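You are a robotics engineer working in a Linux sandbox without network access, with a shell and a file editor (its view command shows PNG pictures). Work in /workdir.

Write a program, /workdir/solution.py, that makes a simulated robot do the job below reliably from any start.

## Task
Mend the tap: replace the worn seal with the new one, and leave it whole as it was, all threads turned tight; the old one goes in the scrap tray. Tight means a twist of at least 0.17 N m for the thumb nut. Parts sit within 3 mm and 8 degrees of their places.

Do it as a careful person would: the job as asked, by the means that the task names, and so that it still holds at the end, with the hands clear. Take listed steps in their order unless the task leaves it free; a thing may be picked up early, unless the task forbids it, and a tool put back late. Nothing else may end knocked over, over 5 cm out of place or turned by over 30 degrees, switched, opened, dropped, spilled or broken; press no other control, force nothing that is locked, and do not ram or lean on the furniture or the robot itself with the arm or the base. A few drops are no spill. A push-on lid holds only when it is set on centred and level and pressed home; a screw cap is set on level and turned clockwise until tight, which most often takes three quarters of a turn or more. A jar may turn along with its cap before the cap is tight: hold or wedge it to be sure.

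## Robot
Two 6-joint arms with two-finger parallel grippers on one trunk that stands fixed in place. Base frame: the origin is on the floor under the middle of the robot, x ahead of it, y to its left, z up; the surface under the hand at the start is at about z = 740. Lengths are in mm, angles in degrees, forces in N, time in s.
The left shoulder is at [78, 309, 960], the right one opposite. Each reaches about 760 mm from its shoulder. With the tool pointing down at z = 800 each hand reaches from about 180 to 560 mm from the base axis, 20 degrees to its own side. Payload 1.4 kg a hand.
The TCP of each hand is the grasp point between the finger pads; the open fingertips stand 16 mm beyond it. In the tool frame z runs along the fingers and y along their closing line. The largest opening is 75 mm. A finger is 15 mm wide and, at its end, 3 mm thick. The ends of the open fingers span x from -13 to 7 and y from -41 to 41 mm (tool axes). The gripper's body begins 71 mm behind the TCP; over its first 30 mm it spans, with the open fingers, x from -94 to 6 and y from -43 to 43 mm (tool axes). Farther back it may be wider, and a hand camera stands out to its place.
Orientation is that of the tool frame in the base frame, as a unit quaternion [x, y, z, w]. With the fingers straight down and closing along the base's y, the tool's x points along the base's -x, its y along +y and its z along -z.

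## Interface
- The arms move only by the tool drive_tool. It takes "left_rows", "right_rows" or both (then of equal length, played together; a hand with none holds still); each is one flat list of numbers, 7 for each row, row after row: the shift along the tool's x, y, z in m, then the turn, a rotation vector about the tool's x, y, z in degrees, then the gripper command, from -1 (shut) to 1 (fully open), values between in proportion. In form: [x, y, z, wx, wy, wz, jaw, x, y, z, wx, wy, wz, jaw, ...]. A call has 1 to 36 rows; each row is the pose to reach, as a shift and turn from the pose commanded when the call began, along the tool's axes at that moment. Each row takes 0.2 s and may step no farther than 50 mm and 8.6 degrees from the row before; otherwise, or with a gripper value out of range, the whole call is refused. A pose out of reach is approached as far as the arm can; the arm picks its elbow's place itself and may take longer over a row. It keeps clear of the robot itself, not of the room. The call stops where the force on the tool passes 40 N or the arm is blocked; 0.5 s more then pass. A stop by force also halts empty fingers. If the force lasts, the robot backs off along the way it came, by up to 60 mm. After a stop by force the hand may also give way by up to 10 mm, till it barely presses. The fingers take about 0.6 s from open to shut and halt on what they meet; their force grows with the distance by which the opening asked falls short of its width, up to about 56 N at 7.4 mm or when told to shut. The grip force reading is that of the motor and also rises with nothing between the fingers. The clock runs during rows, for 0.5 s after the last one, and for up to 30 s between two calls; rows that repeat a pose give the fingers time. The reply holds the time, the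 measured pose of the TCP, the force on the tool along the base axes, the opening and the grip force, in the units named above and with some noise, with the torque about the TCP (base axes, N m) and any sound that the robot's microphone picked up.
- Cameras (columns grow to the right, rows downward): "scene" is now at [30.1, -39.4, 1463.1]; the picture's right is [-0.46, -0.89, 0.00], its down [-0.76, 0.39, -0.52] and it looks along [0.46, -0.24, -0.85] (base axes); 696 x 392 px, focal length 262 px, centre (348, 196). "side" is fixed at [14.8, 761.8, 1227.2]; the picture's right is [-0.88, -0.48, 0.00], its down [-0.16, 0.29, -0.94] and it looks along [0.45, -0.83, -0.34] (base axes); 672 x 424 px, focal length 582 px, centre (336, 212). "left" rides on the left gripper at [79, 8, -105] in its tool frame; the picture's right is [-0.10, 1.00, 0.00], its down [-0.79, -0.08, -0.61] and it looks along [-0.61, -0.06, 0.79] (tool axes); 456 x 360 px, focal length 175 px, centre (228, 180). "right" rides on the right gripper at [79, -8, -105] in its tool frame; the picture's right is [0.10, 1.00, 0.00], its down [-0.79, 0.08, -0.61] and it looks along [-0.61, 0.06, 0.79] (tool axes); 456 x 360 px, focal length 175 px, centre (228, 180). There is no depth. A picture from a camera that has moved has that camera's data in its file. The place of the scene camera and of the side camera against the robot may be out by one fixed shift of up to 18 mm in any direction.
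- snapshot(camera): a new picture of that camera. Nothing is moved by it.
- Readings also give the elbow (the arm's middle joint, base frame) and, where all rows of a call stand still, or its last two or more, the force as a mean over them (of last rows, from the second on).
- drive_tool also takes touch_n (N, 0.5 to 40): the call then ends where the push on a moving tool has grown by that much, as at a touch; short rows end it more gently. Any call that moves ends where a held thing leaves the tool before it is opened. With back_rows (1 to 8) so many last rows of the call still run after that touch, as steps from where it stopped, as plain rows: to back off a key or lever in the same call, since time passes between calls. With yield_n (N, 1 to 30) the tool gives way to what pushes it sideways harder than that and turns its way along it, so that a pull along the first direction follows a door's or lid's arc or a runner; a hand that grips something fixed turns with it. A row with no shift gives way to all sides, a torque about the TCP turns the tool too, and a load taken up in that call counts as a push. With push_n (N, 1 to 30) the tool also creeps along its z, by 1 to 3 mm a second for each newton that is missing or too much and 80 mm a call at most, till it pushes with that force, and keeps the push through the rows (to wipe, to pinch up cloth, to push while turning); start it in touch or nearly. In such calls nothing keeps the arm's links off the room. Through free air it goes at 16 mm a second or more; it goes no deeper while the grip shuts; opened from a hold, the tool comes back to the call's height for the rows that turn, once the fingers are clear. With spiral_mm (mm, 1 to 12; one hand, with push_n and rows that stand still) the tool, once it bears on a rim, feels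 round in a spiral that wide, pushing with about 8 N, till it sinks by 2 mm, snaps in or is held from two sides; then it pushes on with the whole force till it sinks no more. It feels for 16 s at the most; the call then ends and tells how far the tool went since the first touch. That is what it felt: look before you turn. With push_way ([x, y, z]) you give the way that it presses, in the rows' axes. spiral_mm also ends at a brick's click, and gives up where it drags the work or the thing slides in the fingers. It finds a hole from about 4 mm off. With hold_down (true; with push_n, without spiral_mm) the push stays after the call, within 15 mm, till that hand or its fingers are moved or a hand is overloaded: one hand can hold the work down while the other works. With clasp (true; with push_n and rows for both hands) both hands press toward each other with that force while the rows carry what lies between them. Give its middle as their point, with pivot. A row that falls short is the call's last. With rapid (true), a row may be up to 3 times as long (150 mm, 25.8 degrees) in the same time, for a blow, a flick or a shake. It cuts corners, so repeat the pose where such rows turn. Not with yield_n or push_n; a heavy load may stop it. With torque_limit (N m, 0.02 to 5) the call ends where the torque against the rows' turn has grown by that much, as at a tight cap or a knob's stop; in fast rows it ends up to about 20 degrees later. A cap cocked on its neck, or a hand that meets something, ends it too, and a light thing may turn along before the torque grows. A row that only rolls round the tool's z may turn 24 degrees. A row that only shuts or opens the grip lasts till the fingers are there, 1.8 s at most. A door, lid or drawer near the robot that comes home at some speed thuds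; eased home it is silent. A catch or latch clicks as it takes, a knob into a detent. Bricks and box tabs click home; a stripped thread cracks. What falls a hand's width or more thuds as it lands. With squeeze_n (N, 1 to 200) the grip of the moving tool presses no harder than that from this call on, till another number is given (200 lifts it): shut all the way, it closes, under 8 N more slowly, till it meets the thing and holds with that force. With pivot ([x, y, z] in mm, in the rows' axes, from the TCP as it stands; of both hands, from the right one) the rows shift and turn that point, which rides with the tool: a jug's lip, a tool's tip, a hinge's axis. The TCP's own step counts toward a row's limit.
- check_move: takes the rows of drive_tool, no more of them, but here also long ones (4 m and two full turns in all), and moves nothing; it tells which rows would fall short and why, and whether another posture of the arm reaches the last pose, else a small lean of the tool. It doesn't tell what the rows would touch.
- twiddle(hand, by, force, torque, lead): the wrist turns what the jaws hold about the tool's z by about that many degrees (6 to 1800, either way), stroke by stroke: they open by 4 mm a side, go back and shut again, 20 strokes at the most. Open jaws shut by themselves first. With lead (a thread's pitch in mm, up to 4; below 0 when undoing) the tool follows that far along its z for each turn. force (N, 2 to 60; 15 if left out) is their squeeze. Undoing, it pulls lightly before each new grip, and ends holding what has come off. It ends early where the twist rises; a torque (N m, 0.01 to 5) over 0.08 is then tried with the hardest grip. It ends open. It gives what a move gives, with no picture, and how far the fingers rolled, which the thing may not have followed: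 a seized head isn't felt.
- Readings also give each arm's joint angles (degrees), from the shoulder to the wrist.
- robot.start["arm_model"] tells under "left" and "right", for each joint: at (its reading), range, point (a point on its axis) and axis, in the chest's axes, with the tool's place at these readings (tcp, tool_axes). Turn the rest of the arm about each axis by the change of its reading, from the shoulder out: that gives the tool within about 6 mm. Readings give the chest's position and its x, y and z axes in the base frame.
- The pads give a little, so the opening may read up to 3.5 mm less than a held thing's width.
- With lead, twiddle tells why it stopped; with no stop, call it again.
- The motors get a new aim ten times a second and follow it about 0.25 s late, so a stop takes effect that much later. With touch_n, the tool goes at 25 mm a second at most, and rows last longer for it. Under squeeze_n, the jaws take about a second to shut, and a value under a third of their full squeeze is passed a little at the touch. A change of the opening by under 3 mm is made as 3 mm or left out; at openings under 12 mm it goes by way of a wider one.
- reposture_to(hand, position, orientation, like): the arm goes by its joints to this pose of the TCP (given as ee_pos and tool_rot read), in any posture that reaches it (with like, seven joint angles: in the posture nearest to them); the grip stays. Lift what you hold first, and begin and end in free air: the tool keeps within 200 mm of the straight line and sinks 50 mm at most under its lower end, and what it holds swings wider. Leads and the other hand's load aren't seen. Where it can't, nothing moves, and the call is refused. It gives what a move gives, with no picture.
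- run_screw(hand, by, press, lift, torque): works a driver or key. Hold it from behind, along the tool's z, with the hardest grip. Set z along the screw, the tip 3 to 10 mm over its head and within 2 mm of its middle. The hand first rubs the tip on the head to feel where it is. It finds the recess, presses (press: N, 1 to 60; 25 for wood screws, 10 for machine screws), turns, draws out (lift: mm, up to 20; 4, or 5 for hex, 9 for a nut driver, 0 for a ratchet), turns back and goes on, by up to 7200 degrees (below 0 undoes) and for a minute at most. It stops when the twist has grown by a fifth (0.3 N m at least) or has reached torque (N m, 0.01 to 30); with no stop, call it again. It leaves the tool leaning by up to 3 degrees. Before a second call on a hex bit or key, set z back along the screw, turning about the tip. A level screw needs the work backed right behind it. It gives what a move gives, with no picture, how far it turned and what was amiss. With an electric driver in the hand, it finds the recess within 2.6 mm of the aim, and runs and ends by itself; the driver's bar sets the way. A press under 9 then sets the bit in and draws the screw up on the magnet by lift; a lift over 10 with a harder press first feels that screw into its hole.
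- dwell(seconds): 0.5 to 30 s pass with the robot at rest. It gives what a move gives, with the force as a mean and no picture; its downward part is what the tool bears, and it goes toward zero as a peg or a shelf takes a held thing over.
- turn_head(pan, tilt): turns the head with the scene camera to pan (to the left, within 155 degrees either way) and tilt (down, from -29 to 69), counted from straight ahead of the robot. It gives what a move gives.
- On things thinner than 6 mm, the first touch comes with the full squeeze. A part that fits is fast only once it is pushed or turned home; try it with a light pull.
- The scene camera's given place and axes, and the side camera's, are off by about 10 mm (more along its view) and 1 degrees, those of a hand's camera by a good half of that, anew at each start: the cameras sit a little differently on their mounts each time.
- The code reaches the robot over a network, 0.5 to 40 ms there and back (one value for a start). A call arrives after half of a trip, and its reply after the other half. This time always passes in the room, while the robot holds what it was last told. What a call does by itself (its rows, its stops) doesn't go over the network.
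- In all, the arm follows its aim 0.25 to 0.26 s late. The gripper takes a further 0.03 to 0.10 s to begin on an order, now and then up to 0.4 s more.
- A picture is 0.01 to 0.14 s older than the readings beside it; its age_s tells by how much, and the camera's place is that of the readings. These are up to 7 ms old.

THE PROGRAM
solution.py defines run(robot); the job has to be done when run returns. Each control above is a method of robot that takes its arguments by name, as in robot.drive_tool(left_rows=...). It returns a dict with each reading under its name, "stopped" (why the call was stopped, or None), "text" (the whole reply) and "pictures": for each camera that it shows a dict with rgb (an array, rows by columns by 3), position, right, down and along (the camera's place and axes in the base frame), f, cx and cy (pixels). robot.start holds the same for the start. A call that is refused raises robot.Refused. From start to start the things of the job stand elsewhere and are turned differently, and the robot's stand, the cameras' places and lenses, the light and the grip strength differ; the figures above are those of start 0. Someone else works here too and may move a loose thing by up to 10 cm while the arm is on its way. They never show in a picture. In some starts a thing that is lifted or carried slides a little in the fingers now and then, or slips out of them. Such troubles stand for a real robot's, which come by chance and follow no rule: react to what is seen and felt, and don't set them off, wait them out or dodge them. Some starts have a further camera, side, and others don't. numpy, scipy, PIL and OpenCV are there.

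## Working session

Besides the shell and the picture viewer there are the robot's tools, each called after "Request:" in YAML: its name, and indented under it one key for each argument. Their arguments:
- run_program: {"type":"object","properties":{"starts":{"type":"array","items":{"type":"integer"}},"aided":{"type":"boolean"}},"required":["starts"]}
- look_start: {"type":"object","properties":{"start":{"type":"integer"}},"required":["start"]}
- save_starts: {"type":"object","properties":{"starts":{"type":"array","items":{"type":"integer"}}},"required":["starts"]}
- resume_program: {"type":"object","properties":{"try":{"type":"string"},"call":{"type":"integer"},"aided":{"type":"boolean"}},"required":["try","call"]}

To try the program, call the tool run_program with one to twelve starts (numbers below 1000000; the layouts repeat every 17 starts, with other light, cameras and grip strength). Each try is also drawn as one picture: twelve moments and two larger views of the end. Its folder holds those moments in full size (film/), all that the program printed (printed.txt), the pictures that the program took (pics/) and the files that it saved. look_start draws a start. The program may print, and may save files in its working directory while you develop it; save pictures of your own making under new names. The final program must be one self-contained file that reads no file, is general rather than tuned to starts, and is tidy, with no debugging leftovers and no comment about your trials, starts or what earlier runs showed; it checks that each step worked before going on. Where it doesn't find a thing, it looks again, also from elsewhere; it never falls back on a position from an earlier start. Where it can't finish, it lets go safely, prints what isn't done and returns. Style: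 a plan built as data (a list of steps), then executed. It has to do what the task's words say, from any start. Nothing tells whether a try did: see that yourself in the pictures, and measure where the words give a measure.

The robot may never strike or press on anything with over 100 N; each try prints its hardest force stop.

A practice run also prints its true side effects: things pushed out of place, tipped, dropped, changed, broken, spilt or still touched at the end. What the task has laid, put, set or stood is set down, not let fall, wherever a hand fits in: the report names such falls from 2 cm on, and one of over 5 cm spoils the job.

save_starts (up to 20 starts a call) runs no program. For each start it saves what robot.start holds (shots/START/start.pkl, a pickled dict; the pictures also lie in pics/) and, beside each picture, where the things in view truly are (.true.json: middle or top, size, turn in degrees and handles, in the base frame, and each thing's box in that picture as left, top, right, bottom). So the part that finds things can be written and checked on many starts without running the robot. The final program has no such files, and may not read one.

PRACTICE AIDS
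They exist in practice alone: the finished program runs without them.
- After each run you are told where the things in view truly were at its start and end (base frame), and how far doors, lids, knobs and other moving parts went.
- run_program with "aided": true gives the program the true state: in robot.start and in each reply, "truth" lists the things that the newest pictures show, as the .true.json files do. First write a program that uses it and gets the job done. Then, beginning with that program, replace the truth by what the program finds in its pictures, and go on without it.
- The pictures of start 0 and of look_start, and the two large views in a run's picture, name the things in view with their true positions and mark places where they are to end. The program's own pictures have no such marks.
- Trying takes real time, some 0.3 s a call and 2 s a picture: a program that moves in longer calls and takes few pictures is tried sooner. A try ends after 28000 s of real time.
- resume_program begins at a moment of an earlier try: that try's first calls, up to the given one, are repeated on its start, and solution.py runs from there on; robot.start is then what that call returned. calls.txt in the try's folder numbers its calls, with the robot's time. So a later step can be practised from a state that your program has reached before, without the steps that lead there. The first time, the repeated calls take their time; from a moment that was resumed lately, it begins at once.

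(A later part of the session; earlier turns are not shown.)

```bash
cd /workdir && wc -l src/* && cat build.sh dev/hooks.py dev/lim.py
```

```text
  103 src/a_geo.py
  156 src/b_shapes.py
  149 src/c_vision.py
  260 src/d_arm.py
  213 src/e_rig.py
  290 src/f_hands.py
  359 src/g_job.py
 1530 total
#!/bin/bash
# usage: build.sh extra files...
cd /workdir; cat src/[a-z]_*.py "$@" > solution.py; python3 -m py_compile solution.py


# ======== dev hooks
import pickle, time, base64, traceback
np.set_printoptions(suppress=True, linewidth=220, precision=2)
LOG, RAW = [], []
class Spy:
    def __init__(s, robot): s.r = robot; s.start = robot.start; s.Refused = robot.Refused; s.last = robot.start; s.truth = robot.start.get('truth'); s.n = 0; s.time = robot.start.get('time', 0)
    def __getattr__(s, name):
        f = getattr(s.r, name)
        def call(**kw):
            r = f(**kw); s.n += 1
            if name != 'snapshot': s.last = r; s.time = r.get('time', s.time)
            if 'truth' in r: s.truth = r['truth']
            if r.get('stopped'): print('   STOPPED', s.n, r['stopped'])
            for l in r['text'].split('\n'):
                if name != 'snapshot' and not l.startswith(('time', 'left', 'right', 'chest', 'head', 'stop')): print('   TEXT', s.n, l)
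            return r
        return call
def say(rig, *a): print(f'[{rig.robot.n} {rig.robot.time:.0f}s]', *a)
TRUE = {'left nut': 'thumb nut', 'right nut': 'thumb nut', 'flange': 'nozzle flange', 'body': 'valve body', 'stand': 'tap stand', 'tray': 'scrap tray'}
def true_of(rig, part, T):
    c = [t for t in rig.robot.truth or [] if t['name'] == TRUE.get(part.name, part.name)]
    b = [t for t in (rig.robot.truth or []) + (rig.robot.start.get('truth') or []) if t['name'] == 'green parts board']
    if not c or not b or T is None: return ''
    mid = {'body': (-5.5, -16, 17), 'flange': (0, 0, 29), 'stand': (0, 0, 52), 'tray': (0, 0, 14)}.get(part.name, (0, 0, 8 if 'nut' in part.name else 6))
    d = min(((np.array(t['centre']) - b[0]['centre'] - (0, 0, 6) - apply(T, mid), t) for t in c), key=lambda x: norm(x[0]))
    return f"true-est {d[0].round(1)} yaw {d[1]['yaw'] + 90:.0f} tilt {d[1]['tilt']}"
def wrap(cls, name, after):
    f = getattr(cls, name)
    def g(self, *a, **k):
        pre = self.pose if isinstance(self, Arm) else a[0].pose if a and isinstance(a[0], Arm) else None
        n0 = getattr(self, 'robot', None) and self.robot.n
        r = f(self, *a, **k); after(self, r, pre, n0, *a, **k); return r
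    setattr(cls, name, g)
def keep(rig, side, pic, view, tag):
    arm = getattr(rig, side, rig.left)
    LOG.append(dict(tag=tag, n=rig.robot.n, side=side, rgb=pic.rgb, read=pic.read, focal=pic.focal, centre=pic.centre, view=view, mount=arm.mount, opening=arm.opening, q=arm.q.copy(), state=rig.state.copy(),
                    parts={k: p.pose.copy() for k, p in rig.parts.items() if p.place is not None}, truth=rig.robot.truth, hands={a.side: (a.pose, a.opening) for a in (rig.left, rig.right)}))
def on_look(rig, pic, pre, n0, arm):
    keep(rig, arm.side, pic, rig.view(arm), STEP[0])
    say(rig, f'look#{len(LOG) - 1}', arm.side[0], 'jump', gap(arm.pose, pre)[:3].round(1), [(round(float(f.score), 2), f.count) for f in pic.fits], 'stand', rig.state[16:].round(1))
def on_locate(rig, r, pre, n0, part, pic, view, guess, spread, *m):
    if sys._getframe(2).f_code.co_name == 'search': return
    T, score = r
    if LOG and LOG[-1]['rgb'] is pic.rgb: LOG[-1]['parts'][part.name] = T
    say(rig, '  ', part.name, T[:3, 3].round(1), rotvec(T).round(1), 'moved', gap(T, guess)[:3].round(1), 'score', round(score, 2), true_of(rig, part, T))
def on_search(rig, r, pre, n0, part, pic, view): say(rig, 'SEARCH', part.name, r[0] is not None and r[0][:3, 3].round(1), round(r[1], 2), true_of(rig, part, r[0]))
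def on_settle(arm, r, pre, n0, goal, within, height, yaw=2, point=(0, 0, 0), **k):
    o = pose(point); arm.robot.n > n0 and say(arm.rig, '   settle', r, arm.robot.n - n0, 'from', gap(pre @ o, goal @ o)[:3].round(1), 'to', gap(arm.pose @ o, goal @ o).round(1))
def on_move(arm, r, pre, n0, *poses, **k): say(arm.rig, '   move', arm.side[0], poses[-1][:3, 3].round(0), 'miss', gap(arm.pose, poses[-1]).round(1), 'F', arm.force, 'load', arm.load)
def on_send(arm, r, pre, n0, commands, jaw=None, **o):
    if arm.robot.time > globals().get('LIMIT', 2200): raise SystemError('too long')
    RAW.append(dict(side=arm.side, n=arm.robot.n, cmds=np.array(commands), q=arm.q.copy(), way=arm.way.copy(), force=arm.force, torque=arm.torque, opening=arm.opening, trail=arm.trail.copy(), load=arm.load, pose=arm.pose))
def on_play(th, r, pre, n0, yaw, jaw, **o):
    a = th.arm; say(th.rig, '   stroke' if jaw == 0 else '   back', gap(a.pose, th.hand(yaw)).round(1), a.opening, a.robot.last[a.side + '_grip_force'], 'Tz', a.torque[2], 'z', round(th.nut.place[2, 3], 1), 'yaw', yaw)
def on_plan(rig, r, pre, n0, part, *a, **k): say(rig, 'PLAN', part.name, r and (r[0].side, 'yaw', round(yaw_of(part.pose @ r[1])), 'tilt', round(180 - lean_of(r[1])), 'goal', r[2][:3, 3], round(yaw_of(r[2])), 'hand yaw', round(yaw_of(r[2] @ r[1]))))
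import sys
STEP = ['']
wrap(Rig, 'look', on_look); wrap(Rig, 'locate', on_locate); wrap(Rig, 'search', on_search); wrap(Arm, 'settle', on_settle); wrap(Arm, 'move', on_move); wrap(Arm, 'send', on_send); wrap(Thread, 'turn', on_play); wrap(Hands, 'plan', on_plan); wrap(Mender, 'recover', lambda rig, r, pre, n0, t: say(rig, 'RECOVERED', t))
wrap(Arm, 'grip', lambda arm, r, pre, n0, jaw, **k: say(arm.rig, '   grip', jaw, arm.opening, arm.robot.last[arm.side + '_grip_force'], 'shift', gap(arm.pose, pre)[:3].round(1)))
wrap(Arm, 'dip', lambda arm, r, pre, n0, d: say(arm.rig, '   DIP', round(d, 1), gap(arm.pose, pre).round(1), 'F', arm.force))
wrap(Rig, 'calibrate', lambda rig, f, pre, n0, arm, pic: (keep(rig, arm.side, pic, rig.view(arm), 'cal'), say(rig, 'mount', gap(inv(arm.mount_read) @ arm.mount, np.eye(4)), round(f, 2))))
wrap(Hands, 'overview', lambda rig, r, pre, n0, *a, **k: (keep(rig, 'scene', r[0], r[1], 'overview'), say(rig, 'overview', (r[0].read @ r[1])[:3, 3], rotvec(r[0].read @ r[1]))))
def checkpoint(rig, k):
    S = dict(k=k, state=rig.state, spread=rig.spread, n=rig.robot.n, arms={a.side: {k: v for k, v in vars(a).items() if k not in ('rig', 'robot')} for a in (rig.left, rig.right)},
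             threads={p.name: {k: v for k, v in vars(t).items() if k not in ('rig', 'nut', 'arm')} for p, t in rig.threads.items()},
             parts={k: dict(place=p.place, holder=p.holder and (getattr(p.holder, 'side', None) or p.holder.name)) for k, p in rig.parts.items()}, start={k: v for k, v in rig.robot.start.items()if k != 'pictures'})
    pickle.dump(S, open(f'ck_{k}.pkl', 'wb'))
def restore(spy):
    S = pickle.loads(base64.b64decode(BLOB)); Arm0 = Arm.__init__
    def init(a, rig, side, index): vars(a).update(S['arms'][side]); a.rig, a.robot = rig, rig.robot
    Arm.__init__ = init; spy.start = S['start']; rig = Mender(spy); spy.n = S['n']; rig.spread = S['spread']; rig.believe(S['state'])
    for k, d in S['parts'].items():
        if k != 'stand': rig.parts[k].place, rig.parts[k].holder = d['place'], d['holder'] and getattr(rig, d['holder'])
    for p, t in rig.threads.items(): vars(t).update(S['threads'][p.name])
    return rig, S['k']
def run(robot):
    spy = Spy(robot); t0 = time.time()
    rig, first = restore(spy) if 'BLOB' in globals() else (Mender(spy), 0)
    try:
        for k, (action, name) in list(enumerate(PLAN))[first:globals().get('LAST', 99)]:
            checkpoint(rig, k); STEP[0] = f'{action} {name}'; say(rig, '=====', k, action, name, 'real', round(time.time() - t0))
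            rig.attempt(action, name) if hasattr(rig, 'attempt') else getattr(rig, action)(rig.parts.get(name))
        checkpoint(rig, k + 1)
        if 'extra' in globals(): extra(rig)
    except Exception: print(traceback.format_exc()[-700:])
    finally:
        pickle.dump(LOG, open('log.pkl', 'wb')); pickle.dump(RAW, open('raw.pkl', 'wb')); say(rig, 'END real', round(time.time() - t0)); print(' ' * 3000 + '.')
LIMIT=1800
```

```bash
cd /workdir && cat src/a_geo.py src/b_shapes.py src/c_vision.py
```

```text
"""Mend the filling tap: strip it down to the seal, swap the seal, build it up again and tighten it.

Lengths are in mm and angles in degrees. The work is planned in the stand's frame: its origin lies on the
board under the middle of the tap, z is up, the studs stand along y and the lever is on the side of -x.
The arms are soft and misread their place, so every pose that matters comes from the hand cameras, by
fitting the edges of simple solids to the pictures.
"""
import itertools
from dataclasses import dataclass

import cv2
import numpy as np
from scipy.ndimage import gaussian_filter1d
from scipy.spatial.transform import Rotation


class Trouble(Exception):
    """A step did not work."""


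# ---------------------------------------------------------------- poses

UP = np.array([0.0, 0.0, 1.0])


def pose(p=(0, 0, 0), R=None):
    T = np.eye(4)
    T[:3, 3] = p
    if R is not None:
        T[:3, :3] = R
    return T


def inv(T):
    return pose(-T[:3, :3].T @ T[:3, 3], T[:3, :3].T)


def apply(T, P):
    return np.asarray(P, float) @ T[:3, :3].T + T[:3, 3]


def rot(v):
    return cv2.Rodrigues(np.radians(np.asarray(v, float)))[0]


def rotvec(R):
    return Rotation.from_matrix(R[:3, :3]).as_rotvec(degrees=True)


def nudge(T, d, about=None):
    """T turned by d[3:] about a point and shifted by d[:3], all in the outer frame."""
    about = T[:3, 3] if about is None else np.asarray(about, float)
    R = rot(d[3:])
    return pose(R @ (T[:3, 3] - about) + about + d[:3], R @ T[:3, :3])


def gap(A, B):
    """The nudge that takes B to A."""
    return np.r_[A[:3, 3] - B[:3, 3], rotvec(A[:3, :3] @ B[:3, :3].T)]


def between(poses, step, turn):
    """Poses along straight lines from the first of them through the others, in steps no longer than these."""
    for A, B in zip(poses, poses[1:]):
        d = gap(B, A)
        pieces = int(max(norm(d[:3]) / step, norm(d[3:]) / turn)) + 1
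        yield from (nudge(A, d * (k + 1) / pieces) for k in range(pieces))


def raised(T, dz):
    return pose(T[:3, 3] + dz * UP, T[:3, :3])


def flat(x, y, z=0.0, yaw=0.0):
    return pose((x, y, z), rot(yaw * UP))


def yaw_of(T):
    return np.degrees(np.arctan2(-T[0, 1], T[1, 1]))


def lean_of(T):
    return np.degrees(np.arccos(np.clip(T[2, 2], -1, 1)))


def hand_pose(point, yaw, tilt):
    """The fingers down at a point, closing level, reaching out by tilt toward the heading yaw."""
    return pose(point, rot(yaw * UP) @ rot((0, 180 - tilt, 0)))


def wrapped(angle):
    return (angle + 180) % 360 - 180


def both(R):
    """A turn of axes, for shifts and turns alike."""
    return np.kron(np.eye(2), R[:3, :3])


def norm(v):
    return np.linalg.norm(v, axis=-1)


# ---------------------------------------------------------------- shapes

def oblong(hx, hy, r=0.0, at=(0, 0), n=5):
    corners = np.array([(1, 1), (-1, 1), (-1, -1), (1, -1)], float)
    if r == 0:
        return corners * (hx, hy) + at
    arcs = np.radians(90 * np.arange(4)[:, None] + np.linspace(0, 90, n))
    rounded = (corners * (hx - r, hy - r))[:, None] + r * np.stack([np.cos(arcs), np.sin(arcs)], -1)
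    return rounded.reshape(-1, 2) + at


def disc(r, at=(0, 0), n=32):
    a = np.arange(n) * 2 * np.pi / n
    return np.c_[np.cos(a), np.sin(a)] * r * (0.5 + 0.5 / np.cos(np.pi / n)) + at


class Solid:
    """A convex prism or frustum. cue tells how its outline looks in a picture, crease how its inner edges do."""

    def __init__(self, outline, z0, z1, cue=None, crease=None, top=None, T=None, step=3.0, foot=True, rim=True,
                 name=''):
        self.cue, self.crease, self.name = cue, crease, name
        n = len(outline)
        lo = np.c_[outline, np.full(n, z0)]
        hi = np.c_[outline if top is None else top, np.full(n, z1)]
        after = np.roll(np.arange(n), -1)
        sides = np.cross(lo[after] - lo, hi - lo)
        normals = np.vstack([sides / norm(sides)[:, None], UP, -UP])
        anchors = np.vstack([lo, hi[0], lo[0]])
        edges = [(hi[i], hi[after[i]], i, n) for i in range(n) if rim]
        edges += [(lo[i], lo[after[i]], i, n + 1) for i in range(n) if foot]
        edges += [(lo[i], hi[i], (i - 1) % n, i) for i in range(n) if z1 - z0 > 3]
        points, tangents, faces = [], [], []
        for a, b, face, other in edges:
            k = max(1, round(norm(b - a) / step))
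            points.append(a + (b - a) * ((np.arange(k) + 0.5) / k)[:, None])
            tangents += [(b - a) / norm(b - a)] * k
            faces += [(face, other)] * k
        T = np.eye(4) if T is None else T
        self.points, self.corners = apply(T, np.vstack(points)), apply(T, np.vstack([lo, hi]))
        self.tangents, self.normals = np.array(tangents) @ T[:3, :3].T, normals @ T[:3, :3].T
        self.faces = np.array(faces)
        self.offsets = (self.normals * apply(T, anchors)).sum(1)
        self.sharp = (self.normals[self.faces[:, 0]] * self.normals[self.faces[:, 1]]).sum(1) < 0.6
        self.middle = self.corners.mean(0)
        self.radius = norm(self.corners - self.middle).max()

    def hides(self, eye, P, margin=-0.3):
        """Which of the points P lie behind this solid, grown by margin, as seen from eye."""
        hidden = np.zeros(len(P), bool)
        rays = P - eye
        near = norm(np.cross(rays, self.middle - eye)) < (self.radius + 3 + margin) * norm(rays)
        slope = rays[near] @ self.normals.T
        with np.errstate(divide='ignore', invalid='ignore'):
            t = (self.offsets + margin - self.normals @ eye) / slope
        enter, leave = np.where(slope < 0, t, -np.inf).max(1), np.where(slope > 0, t, np.inf).min(1)
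        hidden[near] = (enter < leave) & (enter < 1) & (leave > 0)
        return hidden

    def distance(self, P):
        return (P @ self.normals.T - self.offsets).max(1)


def spot(r, z, cue, at=(0, 0), name=''):
    """A round mark or opening in a top face."""
    return Solid(disc(r, at, 24), z - 0.1, z + 0.01, cue, foot=False, name=name)


STUDS = [(0, 46.0), (0, -46.0)]
STUD_TOP = 104.0
SIDEWAYS = pose(R=rot((0, -90, 0)))

BOARD = [Solid(oblong(130, 350), -12, 0, 'green', step=10, name='board')]
STAND = [
    Solid(oblong(55.2, 75.2, 3.5, n=3), 2.8, 16, 'on green', name='base'),
    Solid(oblong(5, 40.4, at=(-43.1, 0)), 17.9, 18, 'light', 'light', foot=False, name='label'),
    Solid(disc(16), 16, 36),
    Solid(oblong(23.2, 56.2, 8), 36, 46.1, 'any', 'any', name='low'),
    Solid(disc(21.5), 46, 48),
    *(Solid(disc(2.8, at, 12), 48, STUD_TOP, 'any', foot=False, name='stud') for at in STUDS),
]
TRAY = [Solid(oblong(40.9, 49.9, 9), 0, 27.5, 'red', top=oblong(45.5, 54.5, 9), name='tray')]
NUT = [Solid(disc(7, n=12), 0, 5), Solid(disc(12.2), 5, 16, 'any', rim=False, name='knurl'),
       spot(12.1, 16, 'brass', name='top'), spot(3, 16, 'dark', name='spot')]
FLANGE = [
    Solid(oblong(23.2, 56.2, 8), 0.7, 9.7, 'any', 'any', name='plate'),
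    Solid(disc(14), 9, 14, 'any', foot=False, name='collar'),
    Solid(disc(9), 14, 58, 'any', foot=False, name='nozzle'),
    *(spot(3.1, 9.7, 'dark', at, name='hole') for at in STUDS),
]
BODY = [
    Solid(disc(23.5), 0, 34.4, 'any', 'any', foot=False, name='cyl'),
    spot(7.1, 34.4, 'dark', name='bore'),
    Solid(disc(7, (18.5, 0), 12), 20, 28.5, T=SIDEWAYS),
    Solid(disc(5.5, (18.5, 0), 6), 28.5, 34.5, T=SIDEWAYS),
    Solid(oblong(1, 19, at=(-29.5, -11)), 11.5, 25.9, 'any', name='arm'),
    Solid(oblong(2.8, 29.1, at=(-29.5, -58.4)), 10.8, 26.8, 'red', name='lever'),
    *(Solid(oblong(9, 16.5, 4, at=(0, y), n=3), 9.6, 25.7, 'any', 'any', name='ear') for y in (39.7, -39.7)),
    *(Solid(disc(7, at, 20), 0, 34.3, 'any', 'any', foot=False, name='sleeve') for at in STUDS),
    *(spot(3.6, 34.3, 'dark', at, name='hole') for at in STUDS),
]
SEAL = [Solid(disc(18.1), 0, 11.6, 'any', 'any', name='ring'), spot(9.5, 11.6, 'any', name='bore')]

# The hand's frame has the tool's axes and lies at the middle of the pads' ends, a little past the TCP.
PADS = pose((-4, 0, 9))
# Sections of a finger in the tool's frame: z, back x, front x, thickness.
FINGER = [(16, -7.5, 2.9, 2.5), (8, -15.3, 3.0, 4.2), (-2, -22.8, 3.2, 5.7), (-14, -30.1, 3.3, 8.5),
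          (-30, -38.8, 3.5, 15.3), (-50, -70.0, 3.8, 23.4), (-66, -90.0, 4.0, 30.0)]
FINGERTIP = 17.5  # how far past the TCP a finger touches


def fingers(opening):
    solids = []
    for side in (1, -1):
        cuts = [oblong((front - back) / 2, t / 2, at=((front + back) / 2, side * (opening + t) / 2))
                for _, back, front, t in FINGER]
        for i in range(len(FINGER) - 1):
            solids.append(Solid(cuts[i + 1], FINGER[i + 1][0], FINGER[i][0], 'dark' if i < 4 else None, top=cuts[i],
                                T=inv(PADS), step=1.5, foot=False, rim=i == 0))
    return solids + [Solid(oblong(52, 62, at=(-44, 0)), -130, -58, T=inv(PADS), step=15)]


def hand_cloud(opening):
    """Points all over the fingers, the front of the gripper and the camera, in the hand's frame."""
    sections = np.array(FINGER[::-1])
    points = []
    for z in np.linspace(-66, FINGERTIP, 22):
        back, front, t = (np.interp(z, sections[:, 0], column) for column in sections[:, 1:].T)
        points += [(x, side * (opening / 2 + y), z) for x in np.linspace(back, front, int((front - back) / 6) + 2)
                   for y in (0, t / 2, t) for side in (1, -1)]
    points += itertools.product(range(-96, 9, 8), range(-64, 65, 8), [-68])
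    points += itertools.product(range(55, 112, 8), range(-32, 33, 8), range(-135, -86, 12))
    return apply(inv(PADS), points)


class Relief:
    """The height of what stands on the board, with each thing grown sideways by a margin."""

    def __init__(self, parts, margin, ground=0.0):
        self.height = np.full((400, 600), ground, np.float32)
        blocks = [apply(part.pose, solid.corners) for part in parts for solid in part.solids]
        for corners in sorted(blocks, key=lambda c: c[:, 2].max()):
            cv2.fillConvexPoly(self.height, cv2.convexHull(self.cells(corners)[:, ::-1].copy()), corners[:, 2].max())
        self.height = cv2.dilate(self.height, cv2.getStructuringElement(cv2.MORPH_ELLIPSE, (margin + 1,) * 2))

    def cells(self, P):
        size = np.array(self.height.shape)
        return np.clip(np.rint(P[:, :2] / 2 + size // 2), 0, size - 1).astype(np.int32)

    def under(self, P):
        return self.height[tuple(self.cells(P).T)]

    def room(self, P):
        return (P[:, 2] - self.under(P)).min()


# ---------------------------------------------------------------- pictures

# Weights of red, green and blue that fall from the inside of an outline to its outside.
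CUES = {'green': (-0.5, 1, -0.5), 'on green': (0.5, -1, 0.5), 'red': (1, -0.7, -0.3), 'brass': (0.8, 0.1, -0.9),
        'light': (0.4, 0.3, 0.3), 'dark': (-0.4, -0.3, -0.3)}


class Picture:
    def __init__(self, data):
        self.rgb = np.asarray(data['rgb'])
        self.image = self.rgb.astype(np.float32)
        self.focal = float(data['f'])
        self.centre = np.array([data['cx'], data['cy']], float) - 0.5
        axes = np.column_stack([data['right'], data['down'], data['along']])
        self.read = pose(data['position'], Rotation.from_matrix(axes).as_matrix())
        self.size = np.array(self.rgb.shape[1::-1])

    def project(self, P):
        return self.focal * P[..., :2] / np.maximum(P[..., 2:], 1e-3) + self.centre

    def ray(self, uv):
        uv = np.asarray(uv, float)
        return np.concatenate([(uv - self.centre) / self.focal, np.ones(uv.shape[:-1] + (1,))], -1)

    def shows(self, P, margin=3):
        uv = self.project(P)
        return (P[..., 2] > 25) & (uv > margin).all(-1) & (uv < self.size - 1 - margin).all(-1)

    def sample(self, uv):
        uv = uv.astype(np.float32)
        return cv2.remap(self.image, uv[..., 0], uv[..., 1], cv2.INTER_CUBIC, borderMode=cv2.BORDER_REPLICATE)


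def unhidden(P, groups, margin):
    """Which points of the camera's frame no solid hides; groups holds (solids, pose in the camera's frame)."""
    free = np.ones(len(P), bool)
    for solids, T in groups:
        back = inv(T)
        local = apply(back, P)
        for solid in solids:
            free[free] = ~solid.hides(back[:3, 3], local[free], margin)
    return free


def outline(pic, solids, T, others=()):
    """The edge points that a thing at T in the camera's frame shows, with their outward normals in the picture."""
    eye = inv(T)[:3, 3]
    points, tangents, middles, cues, who = [], [], [], [], []
    for solid in solids:
        front = (solid.normals @ eye > solid.offsets)[solid.faces]
        for chosen, cue in ((front[:, 0] != front[:, 1], solid.cue), (front.all(1) & solid.sharp, solid.crease)):
            if cue:
                points.append(solid.points[chosen])
                tangents.append(solid.tangents[chosen])
                middles.append(np.tile(solid.middle, (chosen.sum(), 1)))
                cues += [cue] * chosen.sum()
                who += [solid.name] * chosen.sum()
    points = np.vstack(points)
    P = apply(T, points)
    seen = pic.shows(P)
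    seen[seen] = unhidden(P[seen], [(solids, T)], -0.3)
    seen[seen] = unhidden(P[seen], others, 0.8)
    planes = np.cross(P, np.vstack(tangents) @ T[:3, :3].T)
    planes *= -np.sign((planes * apply(T, np.vstack(middles))).sum(1))[:, None]
    edges = dict(point=points, uv=pic.project(P), cue=np.array(cues), who=np.array(who),
                 normal=planes[:, :2] / np.maximum(norm(planes[:, :2]), 1e-9)[:, None])
    return {key: value[seen] for key, value in edges.items()}


def seek(pic, edges, reach):
    """How far along each normal the likeliest edge lies, in pixels, and how clear it is (0 to 1)."""
    t = np.arange(-reach - 2, reach + 2.01, 0.5)
    line = edges['uv'][:, None] + edges['normal'][:, None] * t[:, None]
    along = (edges['normal'][:, ::-1] * (1, -1))[:, None]
    profile = sum(pic.sample(line + k * along) for k in (-1, 0, 1)) / 3
    fall = -2 * gaussian_filter1d(profile, 1.3, axis=1, order=1)
    strength = norm(fall) / 1.7
    for cue, weights in CUES.items():
        strength[edges['cue'] == cue] = fall[edges['cue'] == cue] @ weights
    strength = strength[:, 3:-3] / np.sqrt(np.maximum(profile.mean((1, 2)), 25) / 100)[:, None]
    t, mid = t[4:-4], strength[:, 1:-1]
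    peak = (mid >= strength[:, :-2]) & (mid > strength[:, 2:]) & (mid > 2)
    merit = np.where(peak, np.sqrt(np.abs(mid)) * np.exp(-0.5 * (t / (0.8 * reach)) ** 2), 0)
    best, rows = merit.argmax(1), np.arange(len(merit))
    a, b, c = (strength[rows, best + k] for k in range(3))
    found = merit.max(1) > 0
    offset = t[best] + 0.25 * (a - c) / np.minimum(a - 2 * b + c, -1e-6)
    return np.where(found, offset, 0), np.where(found, np.minimum(b / 8, 1), 0)


def sensitivity(pic, P, normals, about):
    """How far each edge point moves along its normal for a nudge about a point."""
    g = np.c_[normals, -(normals * P[:, :2]).sum(1) / P[:, 2]] * (pic.focal / P[:, 2:])
    return np.c_[g, np.radians(np.cross(P - about, g))]


class Fit:
    """The pose of a thing in a camera's frame, from its edges and from a guess with the covariance spread.

    Nudges are taken about the thing's origin. score is the share of its visible edges that were found.
    """

    def __init__(self, pic, solids, guess, spread, others=(), start=np.zeros(6)):
        self.T, self.score, self.gain = nudge(guess, start), 0.0, np.zeros((6, 6))
        edges = outline(pic, solids, self.T, others)
        self.count = len(edges['uv'])
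        if self.count < 8:
            return
        J = sensitivity(pic, apply(guess, edges['point']), edges['normal'], guess[:3, 3])
        doubt = (1.2 if start.any() else 3) * np.sqrt(np.percentile((J @ spread * J).sum(1), 80))
        belief = np.linalg.inv(spread)
        for reach in [r for r in (30, 22, 16, 11, 8, 6, 4) if r < doubt] + [3, 3, 2, 2]:
            edges = outline(pic, solids, self.T, others)
            coloured = edges['cue'] != 'any'
            if reach > 5 and coloured.sum() > 20:
                edges = {key: value[coloured] for key, value in edges.items()}
            if len(edges['uv']) < 8:
                self.score = 0.0
                return
            offset, clear = seek(pic, edges, reach)
            goal = edges['uv'] + edges['normal'] * offset[:, None]
            for scale in reach * np.array([0.5, 0.35, 0.25, 0.25]):
                P = apply(self.T, edges['point'])
                miss = ((goal - pic.project(P)) * edges['normal']).sum(1)
                J = sensitivity(pic, P, edges['normal'], self.T[:3, 3])
                weight = 0.25 * clear / (scale * (1 + (miss / scale) ** 2)) ** 2
                self.gain = J.T @ (J * weight[:, None])
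                pull = J.T @ (weight * miss) + belief @ gap(guess, self.T)
                self.T = nudge(self.T, np.linalg.solve(self.gain + belief, pull))
            self.score = np.mean((clear > 0.3) & (np.abs(miss) < 0.8))
            self.count = len(miss)


def best_fit(pic, solids, guess, spread, others=()):
    """The best of the fits that begin at the guess and round it, since a fit may halt at the wrong edges."""
    best = Fit(pic, solids, guess, spread, others)
    variances, axes = np.linalg.eigh(spread[:3, :3])
    for variance, axis, far in [(v, a, far) for v, a in zip(variances, axes.T) for far in (1.5, -1.5) if v > 1]:
        if best.score < 0.88:
            fit = Fit(pic, solids, guess, spread, others, far * spread[:, :3] @ axis / np.sqrt(variance))
            best = fit if fit.score > best.score + 0.02 and fit.count > 0.7 * best.count else best
    return best


def spread_of(sigmas, axes):
    """The covariance of a nudge with these errors along and about the given axes."""
    return both(axes) @ np.diag(np.square(sigmas)) @ both(axes).T
```

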